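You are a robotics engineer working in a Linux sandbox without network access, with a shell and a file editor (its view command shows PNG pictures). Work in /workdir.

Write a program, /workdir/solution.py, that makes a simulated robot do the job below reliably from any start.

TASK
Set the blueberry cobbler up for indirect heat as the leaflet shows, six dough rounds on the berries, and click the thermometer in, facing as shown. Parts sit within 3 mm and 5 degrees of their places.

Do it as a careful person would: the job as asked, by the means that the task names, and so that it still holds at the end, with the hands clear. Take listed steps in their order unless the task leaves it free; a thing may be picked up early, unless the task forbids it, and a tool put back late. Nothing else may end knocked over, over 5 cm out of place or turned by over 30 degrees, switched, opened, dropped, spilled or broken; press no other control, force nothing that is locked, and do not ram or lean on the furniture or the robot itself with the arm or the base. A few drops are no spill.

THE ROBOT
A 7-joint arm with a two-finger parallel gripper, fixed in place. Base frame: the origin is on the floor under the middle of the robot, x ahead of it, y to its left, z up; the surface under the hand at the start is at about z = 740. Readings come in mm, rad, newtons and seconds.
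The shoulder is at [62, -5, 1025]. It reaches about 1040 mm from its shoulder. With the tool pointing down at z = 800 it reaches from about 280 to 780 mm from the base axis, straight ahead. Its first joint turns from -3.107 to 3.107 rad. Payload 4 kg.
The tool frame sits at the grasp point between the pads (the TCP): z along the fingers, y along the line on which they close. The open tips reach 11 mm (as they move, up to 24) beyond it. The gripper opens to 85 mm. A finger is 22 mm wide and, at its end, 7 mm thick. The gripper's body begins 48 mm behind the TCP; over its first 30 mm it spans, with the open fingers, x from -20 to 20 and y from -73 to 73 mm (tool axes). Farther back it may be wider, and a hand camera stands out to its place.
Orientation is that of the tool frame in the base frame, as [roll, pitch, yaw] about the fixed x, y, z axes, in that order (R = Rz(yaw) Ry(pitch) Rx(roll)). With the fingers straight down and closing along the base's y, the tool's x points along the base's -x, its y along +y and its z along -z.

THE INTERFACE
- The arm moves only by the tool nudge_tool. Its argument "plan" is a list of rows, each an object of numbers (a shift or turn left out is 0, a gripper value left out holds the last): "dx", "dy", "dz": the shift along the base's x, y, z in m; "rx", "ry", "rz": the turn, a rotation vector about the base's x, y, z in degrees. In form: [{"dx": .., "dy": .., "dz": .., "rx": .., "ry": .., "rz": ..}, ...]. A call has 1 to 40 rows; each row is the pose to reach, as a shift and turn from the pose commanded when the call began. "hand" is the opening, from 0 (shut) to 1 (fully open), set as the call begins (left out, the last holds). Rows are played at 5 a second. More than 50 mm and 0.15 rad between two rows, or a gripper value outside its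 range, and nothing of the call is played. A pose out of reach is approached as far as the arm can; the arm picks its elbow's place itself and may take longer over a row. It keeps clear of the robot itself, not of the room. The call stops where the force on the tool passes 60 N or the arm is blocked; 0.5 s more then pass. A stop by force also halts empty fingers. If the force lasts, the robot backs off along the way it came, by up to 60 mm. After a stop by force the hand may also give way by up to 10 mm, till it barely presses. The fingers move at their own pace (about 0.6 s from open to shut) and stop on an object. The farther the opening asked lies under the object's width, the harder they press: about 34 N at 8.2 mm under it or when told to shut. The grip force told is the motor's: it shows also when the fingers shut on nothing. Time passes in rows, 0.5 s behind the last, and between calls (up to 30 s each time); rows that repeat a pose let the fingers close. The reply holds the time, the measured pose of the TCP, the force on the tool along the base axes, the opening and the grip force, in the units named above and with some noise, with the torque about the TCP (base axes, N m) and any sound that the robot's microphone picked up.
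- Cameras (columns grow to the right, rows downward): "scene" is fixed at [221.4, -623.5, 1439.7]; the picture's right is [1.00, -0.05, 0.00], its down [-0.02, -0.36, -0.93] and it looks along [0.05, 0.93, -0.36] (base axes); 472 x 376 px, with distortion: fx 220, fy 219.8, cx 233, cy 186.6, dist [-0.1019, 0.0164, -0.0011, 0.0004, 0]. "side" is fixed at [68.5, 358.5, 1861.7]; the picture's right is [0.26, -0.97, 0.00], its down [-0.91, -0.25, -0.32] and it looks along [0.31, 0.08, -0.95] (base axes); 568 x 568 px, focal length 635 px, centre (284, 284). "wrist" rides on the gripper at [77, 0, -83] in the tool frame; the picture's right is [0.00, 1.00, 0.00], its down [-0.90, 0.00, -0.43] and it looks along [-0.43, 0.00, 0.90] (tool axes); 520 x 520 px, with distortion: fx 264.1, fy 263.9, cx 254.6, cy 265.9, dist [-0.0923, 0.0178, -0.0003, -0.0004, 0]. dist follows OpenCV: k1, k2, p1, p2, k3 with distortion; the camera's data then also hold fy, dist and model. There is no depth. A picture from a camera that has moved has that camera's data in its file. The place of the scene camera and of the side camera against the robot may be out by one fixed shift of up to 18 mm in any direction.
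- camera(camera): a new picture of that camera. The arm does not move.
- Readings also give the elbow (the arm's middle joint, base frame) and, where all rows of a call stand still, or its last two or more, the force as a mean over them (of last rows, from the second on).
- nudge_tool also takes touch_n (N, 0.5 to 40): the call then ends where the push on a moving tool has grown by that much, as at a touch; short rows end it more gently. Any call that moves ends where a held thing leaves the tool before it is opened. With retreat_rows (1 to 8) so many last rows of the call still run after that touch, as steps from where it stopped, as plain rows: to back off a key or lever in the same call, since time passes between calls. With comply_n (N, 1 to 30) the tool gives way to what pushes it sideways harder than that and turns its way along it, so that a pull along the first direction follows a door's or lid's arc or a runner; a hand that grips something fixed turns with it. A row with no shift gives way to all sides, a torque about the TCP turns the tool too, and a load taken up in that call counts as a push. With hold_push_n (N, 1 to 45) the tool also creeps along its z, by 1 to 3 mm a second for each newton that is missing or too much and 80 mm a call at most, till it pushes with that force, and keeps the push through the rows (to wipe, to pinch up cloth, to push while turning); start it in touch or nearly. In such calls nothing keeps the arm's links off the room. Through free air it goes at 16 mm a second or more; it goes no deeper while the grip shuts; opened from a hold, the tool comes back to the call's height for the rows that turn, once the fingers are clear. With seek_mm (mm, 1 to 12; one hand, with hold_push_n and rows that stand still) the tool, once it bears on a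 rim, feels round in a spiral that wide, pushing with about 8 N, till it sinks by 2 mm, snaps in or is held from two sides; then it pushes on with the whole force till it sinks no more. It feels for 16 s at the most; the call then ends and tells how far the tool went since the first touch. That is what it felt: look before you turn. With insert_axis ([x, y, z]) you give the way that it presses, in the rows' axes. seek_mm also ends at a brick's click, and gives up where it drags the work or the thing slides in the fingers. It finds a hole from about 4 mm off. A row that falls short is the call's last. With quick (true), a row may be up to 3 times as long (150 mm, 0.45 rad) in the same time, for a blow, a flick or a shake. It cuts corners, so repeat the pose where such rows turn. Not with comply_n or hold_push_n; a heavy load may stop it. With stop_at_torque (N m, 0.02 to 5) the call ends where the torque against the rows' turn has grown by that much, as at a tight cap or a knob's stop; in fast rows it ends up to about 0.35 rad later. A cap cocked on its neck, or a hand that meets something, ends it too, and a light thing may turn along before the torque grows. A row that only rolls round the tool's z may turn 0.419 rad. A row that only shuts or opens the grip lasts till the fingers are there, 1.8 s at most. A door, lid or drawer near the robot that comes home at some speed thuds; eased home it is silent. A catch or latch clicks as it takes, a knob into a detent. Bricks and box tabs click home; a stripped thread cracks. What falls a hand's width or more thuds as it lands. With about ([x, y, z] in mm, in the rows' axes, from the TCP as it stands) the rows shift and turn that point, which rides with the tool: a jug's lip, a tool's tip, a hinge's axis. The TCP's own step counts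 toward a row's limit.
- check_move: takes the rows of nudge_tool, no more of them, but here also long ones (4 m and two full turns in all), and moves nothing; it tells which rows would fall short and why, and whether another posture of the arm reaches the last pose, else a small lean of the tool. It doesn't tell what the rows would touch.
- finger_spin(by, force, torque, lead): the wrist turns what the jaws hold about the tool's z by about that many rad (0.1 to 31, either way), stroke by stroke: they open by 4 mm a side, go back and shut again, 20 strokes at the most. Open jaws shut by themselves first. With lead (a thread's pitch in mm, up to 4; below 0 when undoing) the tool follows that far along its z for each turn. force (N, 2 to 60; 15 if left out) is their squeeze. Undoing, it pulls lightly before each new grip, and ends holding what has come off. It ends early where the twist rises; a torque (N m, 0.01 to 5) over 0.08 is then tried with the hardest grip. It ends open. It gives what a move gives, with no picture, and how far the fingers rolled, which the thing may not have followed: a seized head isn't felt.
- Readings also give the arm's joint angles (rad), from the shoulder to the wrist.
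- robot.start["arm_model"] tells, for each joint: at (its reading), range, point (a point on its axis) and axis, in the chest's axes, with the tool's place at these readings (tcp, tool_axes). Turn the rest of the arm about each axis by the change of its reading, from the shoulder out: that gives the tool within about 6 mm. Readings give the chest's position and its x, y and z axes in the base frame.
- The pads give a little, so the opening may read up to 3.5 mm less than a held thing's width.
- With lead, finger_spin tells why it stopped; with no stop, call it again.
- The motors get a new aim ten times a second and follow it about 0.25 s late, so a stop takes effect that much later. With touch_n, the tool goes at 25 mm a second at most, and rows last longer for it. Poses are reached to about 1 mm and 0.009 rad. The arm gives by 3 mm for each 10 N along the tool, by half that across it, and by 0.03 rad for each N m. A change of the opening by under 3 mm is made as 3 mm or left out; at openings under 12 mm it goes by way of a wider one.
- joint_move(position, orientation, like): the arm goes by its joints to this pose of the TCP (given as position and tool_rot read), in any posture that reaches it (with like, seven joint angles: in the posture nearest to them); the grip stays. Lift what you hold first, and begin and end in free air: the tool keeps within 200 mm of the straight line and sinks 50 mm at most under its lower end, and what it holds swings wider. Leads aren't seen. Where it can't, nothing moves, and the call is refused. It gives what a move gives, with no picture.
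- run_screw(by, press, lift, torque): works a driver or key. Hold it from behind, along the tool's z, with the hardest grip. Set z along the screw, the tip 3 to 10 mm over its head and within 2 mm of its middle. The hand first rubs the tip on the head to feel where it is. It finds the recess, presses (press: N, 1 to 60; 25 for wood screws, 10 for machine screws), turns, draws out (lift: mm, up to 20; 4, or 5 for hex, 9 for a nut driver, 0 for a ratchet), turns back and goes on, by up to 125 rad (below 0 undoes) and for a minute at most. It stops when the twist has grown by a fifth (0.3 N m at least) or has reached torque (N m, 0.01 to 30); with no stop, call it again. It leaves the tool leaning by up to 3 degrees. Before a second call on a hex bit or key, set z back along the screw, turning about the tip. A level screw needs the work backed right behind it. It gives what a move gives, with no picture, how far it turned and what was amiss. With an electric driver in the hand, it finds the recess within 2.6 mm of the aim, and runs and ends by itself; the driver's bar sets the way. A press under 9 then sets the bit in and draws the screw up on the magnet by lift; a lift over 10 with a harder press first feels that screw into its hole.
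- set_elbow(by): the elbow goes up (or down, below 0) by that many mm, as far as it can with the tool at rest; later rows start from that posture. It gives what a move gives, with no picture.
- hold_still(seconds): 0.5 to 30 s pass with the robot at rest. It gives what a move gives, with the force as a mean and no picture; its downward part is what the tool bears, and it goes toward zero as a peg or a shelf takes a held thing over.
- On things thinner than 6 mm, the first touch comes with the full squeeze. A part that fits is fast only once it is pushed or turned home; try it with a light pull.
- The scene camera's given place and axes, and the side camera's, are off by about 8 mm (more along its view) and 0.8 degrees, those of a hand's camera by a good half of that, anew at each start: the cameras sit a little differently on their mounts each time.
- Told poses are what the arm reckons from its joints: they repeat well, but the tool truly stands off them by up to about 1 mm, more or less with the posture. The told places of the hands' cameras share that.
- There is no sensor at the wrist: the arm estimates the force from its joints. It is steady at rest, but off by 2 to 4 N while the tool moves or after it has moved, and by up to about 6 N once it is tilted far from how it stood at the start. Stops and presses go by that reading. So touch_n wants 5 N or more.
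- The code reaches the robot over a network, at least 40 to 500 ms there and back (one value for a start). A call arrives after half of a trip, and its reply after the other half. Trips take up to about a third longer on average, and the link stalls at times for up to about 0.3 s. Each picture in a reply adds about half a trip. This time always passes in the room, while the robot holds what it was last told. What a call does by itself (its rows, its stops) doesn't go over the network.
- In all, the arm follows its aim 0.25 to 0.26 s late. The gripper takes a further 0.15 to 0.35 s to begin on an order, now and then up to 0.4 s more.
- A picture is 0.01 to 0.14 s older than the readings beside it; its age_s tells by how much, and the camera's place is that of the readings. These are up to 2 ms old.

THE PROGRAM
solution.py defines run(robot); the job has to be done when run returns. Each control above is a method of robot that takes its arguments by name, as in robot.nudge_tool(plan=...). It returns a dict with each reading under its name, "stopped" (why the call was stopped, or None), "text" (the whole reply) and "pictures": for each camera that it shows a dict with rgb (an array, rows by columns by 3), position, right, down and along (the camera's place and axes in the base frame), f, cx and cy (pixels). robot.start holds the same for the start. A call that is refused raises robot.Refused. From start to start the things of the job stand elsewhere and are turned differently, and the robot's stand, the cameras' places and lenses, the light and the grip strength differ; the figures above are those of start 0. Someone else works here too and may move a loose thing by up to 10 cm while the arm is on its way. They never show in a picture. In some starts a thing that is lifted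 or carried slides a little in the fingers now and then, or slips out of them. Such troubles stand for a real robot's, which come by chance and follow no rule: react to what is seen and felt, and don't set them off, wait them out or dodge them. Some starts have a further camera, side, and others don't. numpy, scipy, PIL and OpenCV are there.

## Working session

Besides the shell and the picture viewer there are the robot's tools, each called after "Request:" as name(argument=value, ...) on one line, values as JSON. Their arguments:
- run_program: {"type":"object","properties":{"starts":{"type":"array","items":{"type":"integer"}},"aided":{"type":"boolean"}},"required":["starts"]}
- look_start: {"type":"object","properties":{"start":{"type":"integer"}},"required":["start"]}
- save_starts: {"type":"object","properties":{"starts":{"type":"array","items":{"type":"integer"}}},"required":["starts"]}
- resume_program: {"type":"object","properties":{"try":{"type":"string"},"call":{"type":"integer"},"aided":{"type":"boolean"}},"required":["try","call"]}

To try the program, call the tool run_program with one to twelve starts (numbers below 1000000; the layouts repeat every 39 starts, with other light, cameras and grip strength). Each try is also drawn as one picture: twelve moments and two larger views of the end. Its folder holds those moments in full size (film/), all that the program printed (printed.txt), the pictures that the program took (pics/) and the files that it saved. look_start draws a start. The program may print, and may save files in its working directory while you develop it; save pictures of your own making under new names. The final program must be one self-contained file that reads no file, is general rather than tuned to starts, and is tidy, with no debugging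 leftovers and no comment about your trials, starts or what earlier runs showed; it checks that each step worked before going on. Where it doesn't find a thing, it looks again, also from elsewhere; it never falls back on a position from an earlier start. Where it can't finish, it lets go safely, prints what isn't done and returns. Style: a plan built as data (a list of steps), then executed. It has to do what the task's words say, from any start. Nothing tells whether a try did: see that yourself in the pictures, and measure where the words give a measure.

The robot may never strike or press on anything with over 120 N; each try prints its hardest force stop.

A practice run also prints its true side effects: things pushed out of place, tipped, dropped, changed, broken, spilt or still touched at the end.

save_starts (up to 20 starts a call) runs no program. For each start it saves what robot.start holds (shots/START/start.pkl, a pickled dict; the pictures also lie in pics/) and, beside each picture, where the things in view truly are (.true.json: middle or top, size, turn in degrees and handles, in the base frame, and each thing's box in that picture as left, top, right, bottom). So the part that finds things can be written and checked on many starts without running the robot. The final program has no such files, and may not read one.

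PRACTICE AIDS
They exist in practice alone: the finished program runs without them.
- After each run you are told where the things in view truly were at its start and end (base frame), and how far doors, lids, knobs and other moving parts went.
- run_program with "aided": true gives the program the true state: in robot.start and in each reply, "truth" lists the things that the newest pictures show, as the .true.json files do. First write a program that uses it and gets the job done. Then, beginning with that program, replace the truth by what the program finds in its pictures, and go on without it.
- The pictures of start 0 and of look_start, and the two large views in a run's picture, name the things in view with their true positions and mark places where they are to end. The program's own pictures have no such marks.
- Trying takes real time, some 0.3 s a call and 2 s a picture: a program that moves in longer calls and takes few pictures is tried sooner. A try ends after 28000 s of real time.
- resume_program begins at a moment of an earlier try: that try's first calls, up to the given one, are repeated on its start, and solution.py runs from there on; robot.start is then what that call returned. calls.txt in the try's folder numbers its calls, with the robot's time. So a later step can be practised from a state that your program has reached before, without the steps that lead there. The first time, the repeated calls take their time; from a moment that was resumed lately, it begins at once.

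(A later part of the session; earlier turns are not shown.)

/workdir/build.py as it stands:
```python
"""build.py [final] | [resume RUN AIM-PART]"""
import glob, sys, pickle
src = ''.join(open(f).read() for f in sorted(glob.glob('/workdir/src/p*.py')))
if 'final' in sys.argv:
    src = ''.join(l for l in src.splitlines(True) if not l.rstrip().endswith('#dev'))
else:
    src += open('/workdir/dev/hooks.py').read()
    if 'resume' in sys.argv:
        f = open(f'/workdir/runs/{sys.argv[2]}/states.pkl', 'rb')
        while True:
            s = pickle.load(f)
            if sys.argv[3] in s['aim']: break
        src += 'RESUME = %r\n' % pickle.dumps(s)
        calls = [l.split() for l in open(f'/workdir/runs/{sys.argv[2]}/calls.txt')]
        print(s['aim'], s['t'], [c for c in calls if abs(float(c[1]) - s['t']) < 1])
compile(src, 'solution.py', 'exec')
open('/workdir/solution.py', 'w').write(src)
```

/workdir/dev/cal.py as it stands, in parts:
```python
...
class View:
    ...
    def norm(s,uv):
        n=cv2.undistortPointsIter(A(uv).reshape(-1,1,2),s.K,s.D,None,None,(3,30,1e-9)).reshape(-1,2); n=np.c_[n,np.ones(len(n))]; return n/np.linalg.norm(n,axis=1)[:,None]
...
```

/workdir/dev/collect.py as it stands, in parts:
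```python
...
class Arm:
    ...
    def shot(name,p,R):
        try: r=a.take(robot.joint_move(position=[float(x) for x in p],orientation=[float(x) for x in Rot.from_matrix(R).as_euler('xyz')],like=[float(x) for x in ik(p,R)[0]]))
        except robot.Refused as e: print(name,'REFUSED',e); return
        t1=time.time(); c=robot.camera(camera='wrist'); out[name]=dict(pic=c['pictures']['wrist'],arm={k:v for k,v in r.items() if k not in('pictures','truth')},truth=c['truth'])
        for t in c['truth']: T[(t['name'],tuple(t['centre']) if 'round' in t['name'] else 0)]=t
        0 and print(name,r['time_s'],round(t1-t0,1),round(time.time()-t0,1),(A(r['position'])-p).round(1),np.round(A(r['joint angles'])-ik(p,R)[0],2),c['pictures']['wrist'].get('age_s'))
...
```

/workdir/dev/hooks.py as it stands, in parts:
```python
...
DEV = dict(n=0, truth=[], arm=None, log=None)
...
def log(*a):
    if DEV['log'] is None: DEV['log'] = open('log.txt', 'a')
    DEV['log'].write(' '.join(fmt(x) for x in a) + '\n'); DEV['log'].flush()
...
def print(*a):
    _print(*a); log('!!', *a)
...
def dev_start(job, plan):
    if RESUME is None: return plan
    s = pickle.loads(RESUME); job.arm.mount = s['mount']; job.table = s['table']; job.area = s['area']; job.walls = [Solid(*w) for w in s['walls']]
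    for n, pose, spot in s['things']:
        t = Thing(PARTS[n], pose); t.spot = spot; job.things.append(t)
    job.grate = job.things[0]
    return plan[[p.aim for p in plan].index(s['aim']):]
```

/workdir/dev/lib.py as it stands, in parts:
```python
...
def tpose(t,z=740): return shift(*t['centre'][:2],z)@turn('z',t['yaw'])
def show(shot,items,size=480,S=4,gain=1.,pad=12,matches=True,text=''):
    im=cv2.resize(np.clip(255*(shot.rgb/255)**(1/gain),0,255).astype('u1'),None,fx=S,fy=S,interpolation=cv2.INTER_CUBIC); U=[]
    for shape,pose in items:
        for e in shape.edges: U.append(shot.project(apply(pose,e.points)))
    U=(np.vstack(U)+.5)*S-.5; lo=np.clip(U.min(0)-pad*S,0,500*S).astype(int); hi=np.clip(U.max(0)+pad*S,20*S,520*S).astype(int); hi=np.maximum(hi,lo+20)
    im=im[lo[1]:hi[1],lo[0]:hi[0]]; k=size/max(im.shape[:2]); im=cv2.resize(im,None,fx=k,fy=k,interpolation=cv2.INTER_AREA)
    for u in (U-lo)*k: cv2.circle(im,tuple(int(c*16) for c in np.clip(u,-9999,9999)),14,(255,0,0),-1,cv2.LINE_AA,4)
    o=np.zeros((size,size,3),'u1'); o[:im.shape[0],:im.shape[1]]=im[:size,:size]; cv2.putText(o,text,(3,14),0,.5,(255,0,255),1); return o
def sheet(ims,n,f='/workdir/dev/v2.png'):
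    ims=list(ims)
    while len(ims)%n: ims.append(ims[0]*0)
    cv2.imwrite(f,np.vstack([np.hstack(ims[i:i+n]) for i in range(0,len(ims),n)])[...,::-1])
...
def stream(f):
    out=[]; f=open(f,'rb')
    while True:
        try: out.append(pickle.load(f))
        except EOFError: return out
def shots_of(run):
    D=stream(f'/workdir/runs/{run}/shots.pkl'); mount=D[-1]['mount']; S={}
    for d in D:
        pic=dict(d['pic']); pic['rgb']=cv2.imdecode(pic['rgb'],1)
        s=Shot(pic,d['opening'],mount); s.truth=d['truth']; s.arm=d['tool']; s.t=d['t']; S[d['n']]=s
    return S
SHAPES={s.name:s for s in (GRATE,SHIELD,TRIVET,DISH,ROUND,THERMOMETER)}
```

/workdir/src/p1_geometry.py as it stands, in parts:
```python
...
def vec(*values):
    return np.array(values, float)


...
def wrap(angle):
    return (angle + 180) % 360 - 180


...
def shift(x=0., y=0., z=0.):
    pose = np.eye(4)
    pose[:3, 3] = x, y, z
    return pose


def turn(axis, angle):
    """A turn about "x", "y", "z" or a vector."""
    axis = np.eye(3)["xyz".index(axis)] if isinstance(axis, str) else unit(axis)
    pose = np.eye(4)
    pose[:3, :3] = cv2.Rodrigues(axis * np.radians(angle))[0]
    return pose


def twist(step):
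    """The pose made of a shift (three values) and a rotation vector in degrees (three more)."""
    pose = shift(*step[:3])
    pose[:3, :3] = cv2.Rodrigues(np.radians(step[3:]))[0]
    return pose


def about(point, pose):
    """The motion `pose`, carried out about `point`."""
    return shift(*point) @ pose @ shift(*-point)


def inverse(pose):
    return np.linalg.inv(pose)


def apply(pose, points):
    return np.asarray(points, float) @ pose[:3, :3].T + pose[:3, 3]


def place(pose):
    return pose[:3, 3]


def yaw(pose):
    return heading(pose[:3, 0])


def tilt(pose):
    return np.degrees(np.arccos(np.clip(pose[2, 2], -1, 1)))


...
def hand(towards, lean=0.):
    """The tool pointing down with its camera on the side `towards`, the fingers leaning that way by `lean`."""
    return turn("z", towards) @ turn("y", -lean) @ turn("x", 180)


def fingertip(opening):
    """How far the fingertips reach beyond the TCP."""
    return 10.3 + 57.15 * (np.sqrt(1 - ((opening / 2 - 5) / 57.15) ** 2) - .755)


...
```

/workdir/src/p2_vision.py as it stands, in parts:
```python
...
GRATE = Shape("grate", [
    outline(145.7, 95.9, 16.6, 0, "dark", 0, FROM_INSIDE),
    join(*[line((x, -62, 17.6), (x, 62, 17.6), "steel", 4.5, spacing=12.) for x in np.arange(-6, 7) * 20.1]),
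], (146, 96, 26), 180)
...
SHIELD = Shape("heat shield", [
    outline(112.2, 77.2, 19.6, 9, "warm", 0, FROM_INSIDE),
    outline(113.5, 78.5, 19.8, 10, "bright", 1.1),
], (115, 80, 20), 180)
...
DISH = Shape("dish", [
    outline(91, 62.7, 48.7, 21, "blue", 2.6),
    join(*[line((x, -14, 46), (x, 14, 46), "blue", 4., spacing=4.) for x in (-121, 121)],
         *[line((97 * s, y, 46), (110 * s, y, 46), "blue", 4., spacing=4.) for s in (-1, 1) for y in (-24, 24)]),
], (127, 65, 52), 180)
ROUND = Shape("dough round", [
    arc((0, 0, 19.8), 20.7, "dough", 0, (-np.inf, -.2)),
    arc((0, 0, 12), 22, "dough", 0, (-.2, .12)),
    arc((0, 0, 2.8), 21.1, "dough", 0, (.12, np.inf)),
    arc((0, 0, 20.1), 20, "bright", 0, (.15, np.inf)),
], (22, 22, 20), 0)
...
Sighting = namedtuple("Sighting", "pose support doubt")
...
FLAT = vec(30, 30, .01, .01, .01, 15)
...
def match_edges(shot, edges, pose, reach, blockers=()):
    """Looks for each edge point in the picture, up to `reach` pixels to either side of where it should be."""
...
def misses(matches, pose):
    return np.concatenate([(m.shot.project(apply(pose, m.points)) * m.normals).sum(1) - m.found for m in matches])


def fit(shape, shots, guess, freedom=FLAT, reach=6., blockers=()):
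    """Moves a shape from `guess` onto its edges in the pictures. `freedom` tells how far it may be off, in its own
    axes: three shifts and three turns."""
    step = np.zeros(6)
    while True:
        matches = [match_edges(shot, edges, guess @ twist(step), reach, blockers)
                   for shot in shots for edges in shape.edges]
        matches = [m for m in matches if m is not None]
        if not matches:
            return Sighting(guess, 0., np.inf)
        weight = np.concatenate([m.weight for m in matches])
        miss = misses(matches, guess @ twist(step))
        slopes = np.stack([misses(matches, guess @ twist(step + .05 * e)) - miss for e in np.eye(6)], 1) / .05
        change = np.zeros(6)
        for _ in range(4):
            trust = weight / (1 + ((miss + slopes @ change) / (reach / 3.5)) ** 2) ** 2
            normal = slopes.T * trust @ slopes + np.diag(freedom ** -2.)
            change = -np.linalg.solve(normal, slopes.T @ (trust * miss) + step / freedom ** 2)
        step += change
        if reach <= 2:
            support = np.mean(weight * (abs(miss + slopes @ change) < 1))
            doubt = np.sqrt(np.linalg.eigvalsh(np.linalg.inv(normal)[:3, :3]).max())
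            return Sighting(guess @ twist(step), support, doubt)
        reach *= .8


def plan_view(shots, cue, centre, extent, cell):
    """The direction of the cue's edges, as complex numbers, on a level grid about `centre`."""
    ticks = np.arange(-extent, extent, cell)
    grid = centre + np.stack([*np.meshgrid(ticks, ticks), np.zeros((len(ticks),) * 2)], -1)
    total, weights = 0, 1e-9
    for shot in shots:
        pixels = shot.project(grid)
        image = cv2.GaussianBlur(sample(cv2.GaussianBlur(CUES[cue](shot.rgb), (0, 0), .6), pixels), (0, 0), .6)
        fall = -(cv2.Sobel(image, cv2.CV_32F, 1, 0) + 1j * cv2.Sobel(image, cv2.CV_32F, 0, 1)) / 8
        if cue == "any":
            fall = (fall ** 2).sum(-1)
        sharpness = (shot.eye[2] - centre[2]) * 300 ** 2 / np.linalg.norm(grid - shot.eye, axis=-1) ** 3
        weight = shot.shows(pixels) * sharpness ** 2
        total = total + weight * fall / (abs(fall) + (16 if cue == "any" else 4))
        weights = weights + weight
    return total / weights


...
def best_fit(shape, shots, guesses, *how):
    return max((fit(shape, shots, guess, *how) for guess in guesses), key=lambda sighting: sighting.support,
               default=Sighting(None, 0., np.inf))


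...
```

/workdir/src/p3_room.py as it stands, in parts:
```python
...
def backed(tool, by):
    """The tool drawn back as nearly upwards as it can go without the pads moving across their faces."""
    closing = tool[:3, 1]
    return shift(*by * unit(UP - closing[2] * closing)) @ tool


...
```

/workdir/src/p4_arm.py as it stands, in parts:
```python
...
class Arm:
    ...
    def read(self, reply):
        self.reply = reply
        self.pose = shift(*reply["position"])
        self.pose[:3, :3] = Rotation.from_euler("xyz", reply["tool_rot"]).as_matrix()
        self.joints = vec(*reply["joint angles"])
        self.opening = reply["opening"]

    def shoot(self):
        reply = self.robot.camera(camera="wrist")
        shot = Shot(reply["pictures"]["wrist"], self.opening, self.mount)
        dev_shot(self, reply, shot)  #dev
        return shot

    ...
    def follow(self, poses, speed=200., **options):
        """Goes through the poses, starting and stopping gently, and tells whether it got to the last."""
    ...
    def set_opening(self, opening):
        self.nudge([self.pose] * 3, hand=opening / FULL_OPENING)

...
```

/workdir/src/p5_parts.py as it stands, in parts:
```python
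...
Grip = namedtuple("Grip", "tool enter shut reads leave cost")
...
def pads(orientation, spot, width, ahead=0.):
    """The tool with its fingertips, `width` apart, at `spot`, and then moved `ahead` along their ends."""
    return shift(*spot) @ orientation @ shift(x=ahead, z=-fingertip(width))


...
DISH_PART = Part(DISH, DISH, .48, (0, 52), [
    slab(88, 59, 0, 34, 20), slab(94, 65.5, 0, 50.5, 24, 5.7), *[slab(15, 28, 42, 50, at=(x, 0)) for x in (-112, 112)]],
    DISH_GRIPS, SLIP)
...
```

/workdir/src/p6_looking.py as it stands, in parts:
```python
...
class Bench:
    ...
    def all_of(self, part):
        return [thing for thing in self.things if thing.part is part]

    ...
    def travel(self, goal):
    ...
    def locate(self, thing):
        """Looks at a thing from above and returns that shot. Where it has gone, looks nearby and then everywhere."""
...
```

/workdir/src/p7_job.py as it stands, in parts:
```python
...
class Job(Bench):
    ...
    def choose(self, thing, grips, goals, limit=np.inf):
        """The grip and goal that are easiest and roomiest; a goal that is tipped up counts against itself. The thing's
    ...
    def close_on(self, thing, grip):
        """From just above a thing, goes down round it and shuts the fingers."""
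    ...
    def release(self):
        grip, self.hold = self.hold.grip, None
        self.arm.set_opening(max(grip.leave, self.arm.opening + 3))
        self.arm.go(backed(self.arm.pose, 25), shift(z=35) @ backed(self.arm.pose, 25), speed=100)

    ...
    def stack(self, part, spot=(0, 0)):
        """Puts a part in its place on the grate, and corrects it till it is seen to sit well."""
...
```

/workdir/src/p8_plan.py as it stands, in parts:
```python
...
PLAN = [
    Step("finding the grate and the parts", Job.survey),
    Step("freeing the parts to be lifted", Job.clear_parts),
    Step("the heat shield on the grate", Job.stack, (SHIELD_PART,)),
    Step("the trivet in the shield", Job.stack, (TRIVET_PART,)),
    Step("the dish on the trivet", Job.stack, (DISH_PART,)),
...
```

View /workdir/dev/v2.png

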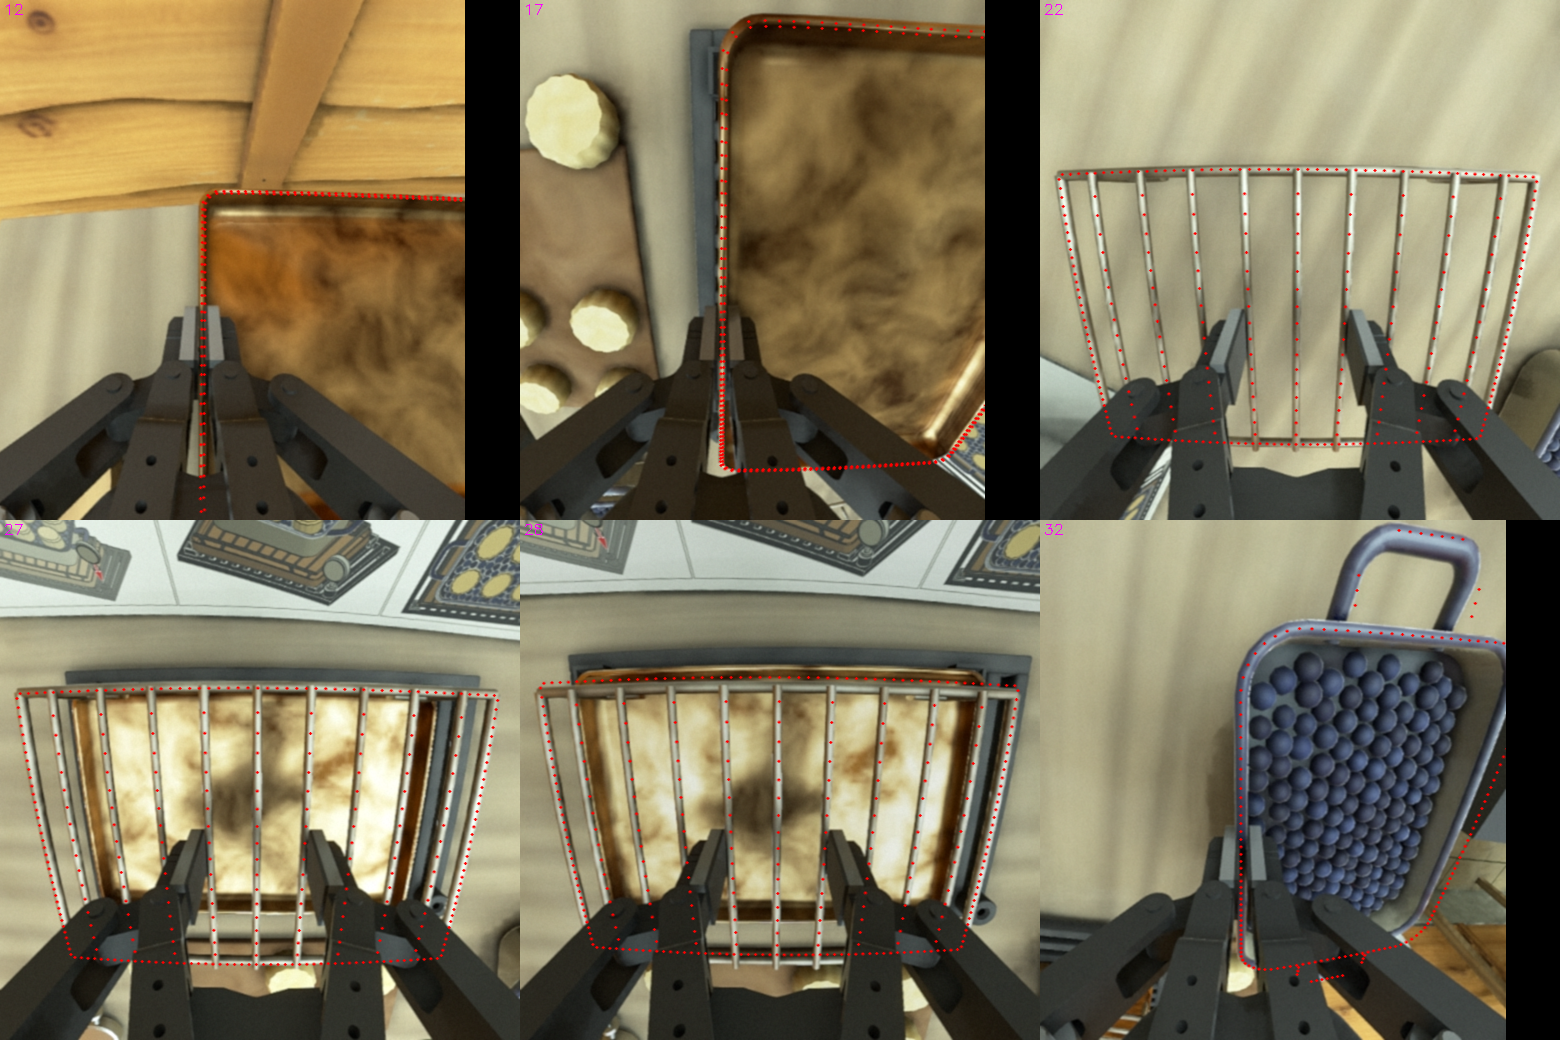

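```bash
cd /workdir; python3 - <<'E'
p='src/p2_vision.py'; s=open(p).read()
old=s[s.index('def fit(shape, shots'):s.index('def plan_view')]
new='''def fit(shape, shots, guess, freedom=FLAT, reach=6., blockers=(), pivot=None):
    """Moves a shape from `guess` onto its edges in the pictures. `freedom` tells how far it may be off: three shifts
    and three turns, in its own frame or that of the `pivot`."""
    pivot = guess if pivot is None else pivot
    rest = inverse(pivot) @ guess
    step = np.zeros(6)
    while True:
        pose = pivot @ twist(step) @ rest
        matches = [match_edges(shot, edges, pose, reach, blockers) for shot in shots for edges in shape.edges]
        matches = [m for m in matches if m is not None]
        if not matches:
            return Sighting(guess, 0., np.inf)
        weight = np.concatenate([m.weight for m in matches])
        miss = misses(matches, pose)
        slopes = np.stack([misses(matches, pivot @ twist(step + .05 * e) @ rest) - miss for e in np.eye(6)], 1) / .05
        change = np.zeros(6)
        for _ in range(4):
            trust = weight / (1 + ((miss + slopes @ change) / (reach / 3.5)) ** 2) ** 2
            normal = slopes.T * trust @ slopes + np.diag(freedom ** -2.)
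            change = -np.linalg.solve(normal, slopes.T @ (trust * miss) + step / freedom ** 2)
        step += change
        if reach <= 2:
            support = np.mean(weight * (abs(miss + slopes @ change) < 1))
            doubt = np.sqrt(np.linalg.eigvalsh(np.linalg.inv(normal)[:3, :3]).max())
            return Sighting(pivot @ twist(step) @ rest, support, doubt)
        reach *= .8


'''
open(p,'w').write(s.replace(old,new))
E
cat >> dev/lib.py <<'E'
def terr(shot,name,pose):
    key={'heat shield':'shield','dough round':'round','grate':'baking'}.get(name,name)
    mid=apply(pose,{'thermometer':(15.5,0,0),'grate':(0,0,17)}.get(name,(0,0,SHAPES[name].size[2]/2)))
    L=[t for t in shot.truth if key in t['name']]
    if not L: return None
    t=min(L,key=lambda t:np.linalg.norm(mid-t['centre']))
    return np.r_[mid-t['centre'], 0 if name=='dough round' else wrap(2*(yaw(pose)-t['yaw']))/2, tilt(pose), t['tilt']].round(1)
E
cat > dev/a2.py <<'E'
exec(open('/workdir/dev/lib.py').read())
np.set_printoptions(precision=1)
S=shots_of('016_start0'); H={h['n']:h for h in stream('/workdir/runs/016_start0/holds.pkl')}
for n,h in H.items():
    s=S[n]; shape=SHAPES[h['name']]
    if n-1 not in H: off=inverse(s.arm)@h['expected']
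    if n in range(44,66): continue
    nom=s.arm@off; piv=s.arm@shift(z=fingertip(s.opening)-8)
    rx=5 if shape in (DISH,SHIELD) else .1
    g=[piv@turn(a,d)@inverse(piv)@nom for a in ('xy' if rx>1 else 'y') for d in (-18,-12,-6,0,6,12,18)]
    h0=best_fit(shape,[s],g,vec(.03,.03,.03,rx,5,.03),8.,(),piv)
    h1=best_fit(shape,[s],g,vec(3,.3,3,rx,5,.3),8.,(),piv)
    print(n,h['name'][:6],'nom',terr(s,h['name'],nom),'| %.2f'%h0.support,terr(s,h['name'],h0.pose),'| %.2f'%h1.support,terr(s,h['name'],h1.pose))
E
python3 dev/a2.py
```

```text
12 heat s nom [ 0.7 -0.9  1.5 -0.3  0.2  1. ] | 0.96 [ 0.7 -1.2  1.5 -0.4  0.7  1. ] | 0.97 [ 0.7 -0.7  0.7 -0.2  0.7  1. ]
13 heat s nom [-1.9  0.6  2.1 -0.4  2.   2. ] | 0.93 [-1.3  0.6  1.8 -0.2  2.2  2. ] | 0.96 [-0.4  0.6  1.5 -0.1  1.1  2. ]
17 heat s nom [ 0.2 -0.6  0.1  0.   0.1  1. ] | 0.68 [ 0.1 -0.6 -0.2  0.   0.9  1. ] | 0.86 [ 0.4  0.1 -1.1 -0.2  0.9  1. ]
18 heat s nom [-0.3 -0.2  0.6  0.3  2.7  4. ] | 0.75 [-0.4 -0.1 -0.5  0.3  3.5  4. ] | 0.91 [-0.2 -0.  -0.7  0.2  3.5  4. ]
22 trivet nom [-0.1  0.  -0.8 -0.3  0.   0. ] | 0.61 [ 0.  -0.4 -0.7 -0.3  1.5  0. ] | 0.78 [ 0.3  0.1 -2.5 -0.5  0.1  0. ]
23 trivet nom [ 0.7  0.1 -0.8  0.4  1.   1. ] | 0.63 [ 0.2  0.1 -0.9  0.4  1.4  1. ] | 0.73 [ 0.1 -0.7 -1.2  0.4  0.8  1. ]
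27 trivet nom [ 0.1 -0.1  0.5  0.2  0.1  0. ] | 0.57 [ 1.3 -0.1  0.7  0.2  4.8  0. ] | 0.82 [ 0.1 -0.6 -0.8  0.1  0.2  0. ]
28 trivet nom [-0.4 -0.2  0.3 -0.3  0.3  0. ] | 0.63 [-0.4 -0.2  0.3 -0.3  0.3  0. ] | 0.76 [-1.3 -0.7 -0.3 -0.4  0.3  0. ]
32 dish nom [ 0.4 -0.3  3.4  0.6  0.9  4. ] | 0.65 [ 1.8 -0.4 -0.7  0.8  4.8  4. ] | 0.70 [ 2.  -0.4 -0.6  0.9  4.8  4. ]
33 dish nom [0.6 1.1 5.  0.2 0.9 4. ] | 0.54 [-1.   1.3 -0.3  0.3  4.3  4. ] | 0.72 [-1.7  0.3  0.8  0.3  4.9  4. ]
37 dish nom [-0.4  1.2  1.6  0.1  7.1 10. ] | 0.68 [-1.6  1.2 -1.1 -0.2  9.8 10. ] | 0.71 [-1.6  0.9 -0.9 -0.3 10.  10. ]
38 dish nom [-0.4  0.6  2.9  0.2  0.7  3. ] | 0.42 [-1.4  0.8 -0.5  0.1  2.6  3. ] | 0.69 [-0.8  0.3 -1.2  0.   2.3  3. ]
42 dish nom [ 6.8 -1.2 15.6 -1.1  8.8 22. ] | 0.33 [-2.7  0.1  1.1  1.4 24.4 22. ] | 0.64 [-1.8 -0.4  1.2  1.1 23.1 22. ]
43 dish nom [ 3.5 -0.6 27.3 -1.2 12.1  9. ] | 0.39 [-3.1  0.2  3.7  1.3 10.8  9. ] | 0.24 [-1.8  0.1  4.6  0.7  9.4  9. ]
67 dish nom [ 6.6  1.2 18.5  0.4  0.7 17. ] | 0.69 [-1.6  1.9  0.9  0.5 17.9 17. ] | 0.69 [-1.7  2.   1.1  0.7 18.  17. ]
68 dish nom [ 7.9  0.5 32.7 -0.3 13.6 15. ] | 0.13 [ 7.  -1.  24.2 -1.3  6.3 15. ] | 0.16 [ 7.2 -3.8 40.9 -8.4 25.3 15. ]
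72 dough  nom [-0.8 -0.4 -0.4  0.   0.   0. ] | 0.44 [-0.6  0.2 -0.3  0.   3.4  0. ] | 0.51 [-0.3  0.9 -0.2  0.   4.4  0. ]
75 dough  nom [ 0.8 -0.5  2.5  0.   5.3  2. ] | 0.52 [ 1.2 -0.5  2.6  0.   7.7  2. ] | 0.60 [ 1.1 -0.5  1.7  0.  11.7  2. ]
76 dough  nom [ 0.8  0.2  2.5  0.  12.8  9. ] | 0.43 [ 1.3  0.2  2.6  0.  16.1  9. ] | 0.56 [1.5 0.3 2.  0.  4.  9. ]
80 dough  nom [ 0.6 -0.1  1.8  0.   5.2  2. ] | 0.62 [ 1.  -0.1  1.8  0.   7.   2. ] | 0.65 [ 1.1 -0.2  1.4  0.   6.   2. ]
81 dough  nom [0.8 0.2 2.1 0.  2.5 5. ] | 0.56 [1.8 0.3 2.2 0.  4.7 5. ] | 0.68 [1.2 0.1 0.4 0.  2.5 5. ]
85 dough  nom [-1.  -0.8  0.4  0.  16.3 16. ] | 0.33 [-1.2 -1.3  0.6  0.  19.2 16. ] | 0.64 [-1.1 -1.7 -2.4  0.  21.6 16. ]
86 dough  nom [ 0.5 -1.4  0.5  0.   0.8  0. ] | 0.61 [-0.3  0.   0.6  0.   7.6  0. ] | 0.65 [-0.2  0.   0.9  0.   5.2  0. ]
```

```bash
cd /workdir; grep -l . runs/0*/printed.txt | head -30; grep -ho "gripper_force[^0-9]*[0-9.]*" -r runs/0*/calls.txt | head -3; head -c 600 runs/016_start0/calls.txt; echo; for r in runs/00[6-9]* runs/01[0-3]*; do echo $r; grep -i -m3 "grip\|force" $r/printed.txt | cut -c1-160; done 2>/dev/null | head -50
```

```text
runs/004_start0/printed.txt
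runs/005_start0/printed.txt
runs/006_start15/printed.txt
runs/007_start15/printed.txt
runs/008_start7/printed.txt
runs/009_start20/printed.txt
runs/009_start4/printed.txt
runs/010_start32/printed.txt
runs/011_start15/printed.txt
runs/012_start15/printed.txt
runs/013_start15/printed.txt
runs/014_start0/printed.txt
runs/014_start3/printed.txt
runs/015_start46/printed.txt
runs/015_start48/printed.txt
runs/015_start51/printed.txt
runs/016_start0/printed.txt
1 7.8 s joint_move
2 8.0 s camera
3 13.1 s joint_move
4 13.2 s camera
5 16.1 s joint_move
6 16.3 s camera
7 22.2 s joint_move
8 22.4 s camera
9 27.0 s joint_move
10 27.2 s camera
11 29.2 s joint_move
12 29.4 s camera
13 33.9 s joint_move
14 34.0 s camera
15 36.7 s joint_move
16 36.8 s camera
17 39.3 s joint_move
18 39.5 s camera
19 57.4 s joint_move
20 57.6 s camera
21 60.1 s nudge_tool
22 63.7 s joint_move
23 63.9 s camera
24 65.1 s nudge_tool
25 67.6 s nudge_tool
26 69.2 s nudge_tool
27 71.1 s nudge_tool
28 71.3 s camera
29 73.2 s nudge_tool
30 77.7 s nudge_tool
31 78.8 s nudge_tool
32 79.0 
runs/006_start15
runs/007_start15
    ['mean force: [-0.16, 0.22, 2.0]'] [-0.545, 1.192, -0.113, 0.773, 0.48, 1.08, -1.358]
    ['mean force: [0.29, -1.07, 0.97]'] [-1.415, 1.105, -0.819, 1.18, 0.531, 0.897, 0.759]
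    ['mean force: [1.42, 0.4, 8.83]'] [-1.773, 0.752, -0.255, 1.733, 0.274, 0.684, -0.513]
runs/008_start7
go [ 195. -400.  742.] -> [ 195.6 -399.5  767.6] stop stopped in row 9: the force on the tool changed by as much as was asked; the commanded pose now lies on th
    ["stopped in row 9: the force on the tool changed by as much as was asked; the commanded pose now lies on the row's line, as far along as the tool got"] [-1
go [ 195. -400.  742.] -> [ 194.2 -400.4  767.4] stop stopped in row 9: the force on the tool changed by as much as was asked; the commanded pose now lies on th
runs/009_start20
runs/009_start4
runs/010_start32
runs/011_start15
wrist_force: [-0.3, -1.7, 0.0]
gripper_force: 25.8
runs/012_start15
runs/013_start15
```

```bash
cd /workdir; python3 - <<'E'
p='build.py'; s=open(p).read()
s=s.replace("compile(src,","if 'exp' in sys.argv: src += open(sys.argv[sys.argv.index('exp') + 1]).read()\ncompile(src,")
open(p,'w').write(s)
E
cat > dev/e1.py <<'E'

def tt(name):
    t=[t for t in DEV['truth'] if name in t['name']]
    return (t[0]['centre'],t[0]['yaw'],t[0]['tilt']) if t else None
def run(robot):
    job=Job(robot); dev_start(job,PLAN); arm=job.arm
    dish,=job.all_of(DISH_PART)
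    for roll,high in ((8,0),(8,2),(20,0),(20,2),(30,0),(30,2),(30,4),(40,0),(40,3)):
        phi=np.radians(roll-8); th=np.radians(roll); t=5.
        L=(14.2/np.cos(th)+t*np.sin(phi))/np.cos(phi); w=t*np.cos(phi)+L*np.sin(phi)
        inner=vec(0,-59.6+14.2*np.tan(th),34.5); spot=inner-w/2*vec(0,np.cos(th),np.sin(th))+(0,0,high)
        grips=[Grip(pads(turn("x",roll)@hand(towards,0),spot,w),max(25,w+16),0,(2,30),max(25,w+16),0) for towards in (0,180)]
        job.locate(dish); before=tt('dish')
        grip,_=job.choose(dish,grips,[dish.pose]); arm.set_opening(grip.enter)
        job.travel(backed(dish.pose@grip.tool,50)); job.close_on(dish,grip); home=arm.pose
        row=[roll,high,round(w,1),spot,'|',arm.opening,arm.reply['gripper_force'],arm.reply['wrist_force'][2]]
        arm.shoot(); row+=[tt('dish')[2],'|']
        arm.follow([shift(z=60)@home],60); arm.shoot(); row+=[arm.opening,tt('dish')[2],'|']
        up=arm.pose; arm.follow([shift(40,0,40)@about(place(up),turn('z',30))@up]); arm.follow([up]); arm.shoot(); row+=[arm.opening,tt('dish')[2],'|']
        arm.follow([shift(z=-1)@home],40); row+=[arm.opening,arm.reply['wrist_force'][2]]
        job.release(); arm.shoot(); row+=[before,tt('dish')]
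        log('EXP',*row)
E
python3 build.py resume 016_start0 freeing exp dev/e1.py
```

```text
freeing the parts to be lifted 39.3 [['17', '39.3', 's', 'joint_move'], ['18', '39.5', 's', 'camera']]
```

Request:
resume_program(try="016_start0", call=17, aided=true)

```text
start 0: the program ran to its end; ended at 328 s after 153 calls; force stops 0; side effects: none; picture: runs/017_start0/film.png
truly, at the start (base frame, mm): iron baking grate middle [545.0, 508.0, 757.0], turned -91.0 degrees; heat shield middle [521.0, 812.0, 750.0], turned 176.0 degrees; wire trivet middle [638.0, 142.0, 755.0], turned -156.0 degrees; blueberry dish middle [369.0, 182.0, 766.0], turned -77.0 degrees; dough round middle [288.0, 606.0, 758.0], turned 1.0 degrees; dough round middle [308.0, 491.0, 758.0], turned -68.0 degrees; dough round middle [307.0, 415.0, 758.0], turned -45.0 degrees; dough round middle [388.0, 617.0, 755.0], turned 38.0 degrees; dough round middle [382.0, 491.0, 758.0], turned 1.0 degrees; dough round middle [381.0, 415.0, 758.0], turned 24.0 degrees; grate thermometer middle [289.0, 696.0, 748.0], turned -92.0 degrees; floured board middle [345.0, 491.0, 744.0], turned -91.0 degrees; leaflet middle [772.0, 498.0, 873.0], turned -93.0 degrees
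truly, at the end (base frame, mm): iron baking grate middle [545.0, 508.0, 757.0], turned -91.0 degrees; heat shield middle [521.0, 812.0, 750.0], turned 176.0 degrees; wire trivet middle [638.0, 142.0, 755.0], turned -156.0 degrees; blueberry dish middle [355.0, 181.0, 766.0], turned -78.0 degrees; dough round middle [288.0, 606.0, 758.0], turned 1.0 degrees; dough round middle [308.0, 491.0, 758.0], turned -68.0 degrees; dough round middle [307.0, 415.0, 758.0], turned -45.0 degrees; dough round middle [388.0, 617.0, 755.0], turned 38.0 degrees; dough round middle [382.0, 491.0, 758.0], turned 1.0 degrees; dough round middle [381.0, 415.0, 758.0], turned 24.0 degrees; grate thermometer middle [289.0, 696.0, 748.0], turned -92.0 degrees; gas valve middle [465.0, -100.0, 764.0], turned -73.0 degrees; gas valve middle [395.0, -100.0, 764.0], turned -90.0 degrees; floured board middle [345.0, 491.0, 744.0], turned -91.0 degrees; gas valve middle [535.0, -100.0, 764.0], turned -56.0 degrees; sealing washer middle [465.0, -185.0, 762.0], turned -90.0 degrees
```

```bash
cd /workdir; grep "EXP\|nudge\|shut" runs/017_start0/log.txt | cut -c1-250
```

```text
  shut 3.50 30.70 (1.00 -2.00 2.70) [-0.6  0.1 -0.3]
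EXP 8 0 5.00 [  0.  -60.1  34.2] | 3.50 30.70 2.70 0 | 3.50 4 | 3.50 4 | 3.50 -0.50 ((369.00 182.00 766.00) -77.00 0) ((368.00 181.00 766.00) -77.00 0)
  shut 3.50 30.40 (1.50 -0.10 0.30) [0.4 0.3 0.2]
EXP 8 2 5.00 [  0.  -60.1  36.2] | 3.50 30.40 0.30 0 | 5.10 13 | 5.70 15 | 3.50 -1.50 ((368.00 181.00 766.00) -77.00 0) ((367.00 182.00 766.00) -77.00 0)
  shut 5.10 32.30 (0.90 -0.20 -1.10) [ 0.5 -0.6 -0. ]
EXP 20 0 8.30 [  0.  -58.3  33.1] | 5.10 32.30 -1.10 1 | 5.10 1 | 5.10 2 | 5.10 -4.90 ((367.00 182.00 766.00) -77.00 0) ((367.00 182.00 766.00) -77.00 0)
  shut 5.10 32.80 (-0.10 0.10 -1.30) [ 0.2  0.2 -0.3]
EXP 20 2 8.30 [  0.  -58.3  35.1] | 5.10 32.80 -1.30 0 | 5.10 1 | 5.10 1 | 4.90 -1.70 ((367.00 182.00 766.00) -77.00 0) ((367.00 181.00 766.00) -77.00 0)
  shut 9.20 33.70 (-1.30 -2.90 -0.30) [-0.2 -0.4  0.1]
EXP 30 0 12.00 [  0.  -56.6  31.5] | 9.20 33.70 -0.30 0 | 8.90 1 | 8.90 1 | 8.90 -4.70 ((367.00 181.00 766.00) -77.00 0) ((366.00 181.00 766.00) -77.00 0)
  shut 5.70 33.10 (0.10 0.90 -2.30) [ 0.3 -0.2 -1.1]
EXP 30 2 12.00 [  0.  -56.6  33.5] | 5.70 33.10 -2.30 9 | 5.70 10 | 5.70 10 | 5.70 -5.00 ((366.00 181.00 766.00) -77.00 0) ((361.00 180.00 766.00) -77.00 0)
  shut 7.30 33.50 (1.80 -0.40 -1.20) [ 1.   0.2 -0.2]
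EXP 30 4 12.00 [  0.  -56.6  35.5] | 7.30 33.50 -1.20 1 | 6.80 3 | 6.50 4 | 6.50 -3.70 ((361.00 180.00 766.00) -77.00 0) ((359.00 181.00 766.00) -78.00 0)
  shut 11.10 34.00 (1.30 -0.80 0.30) [2.4 0.1 1.6]
EXP 40 0 17.50 [  0.  -54.4  28.9] | 11.10 34.00 0.30 4 | 7.60 14 | 7.30 14 | 7.30 -1.60 ((359.00 181.00 766.00) -78.00 0) ((357.00 181.00 766.00) -78.00 0)
  shut 5.70 33.00 (-0.10 -0.30 -2.00) [ 0.9  0.4 -0.1]
EXP 40 3 17.50 [  0.  -54.4  31.9] | 5.70 33.00 -2.00 20 | 5.70 20 | 5.70 20 | 5.70 -8.00 ((357.00 181.00 766.00) -78.00 0) ((355.00 181.00 766.00) -78.00 0)
```

```bash
cd /workdir
cat > dev/a1.py <<'E'
exec(open('/workdir/dev/lib.py').read())
S=shots_of('016_start0')
ims=[]
for n in (24,29,87):
    s=S[n]; items=[]
    for t in s.truth:
        if 'round' in t['name'] and t['centre'][2]>800:
            f=fit(ROUND,[s],shift(*t['centre'])@shift(z=-10),FLAT*(1,1,1,1,1,.001)); items.append((ROUND,f.pose)); print(f.support,terr(s,'dough round',f.pose))
        if 'baking' in t['name']: items.append((GRATE._replace(edges=GRATE.edges[:1]),tpose(t)))
    ims.append(show(s,items,size=780,pad=10,text=str(n)))
sheet(ims[1:],2)
E
python3 dev/a1.py
```

```text
0.7971014492753623 [ 0.3 -0.4  0.   0.   0.   2. ]
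0.6875 [-0.4 -1.   0.   0.   0.   2. ]
```

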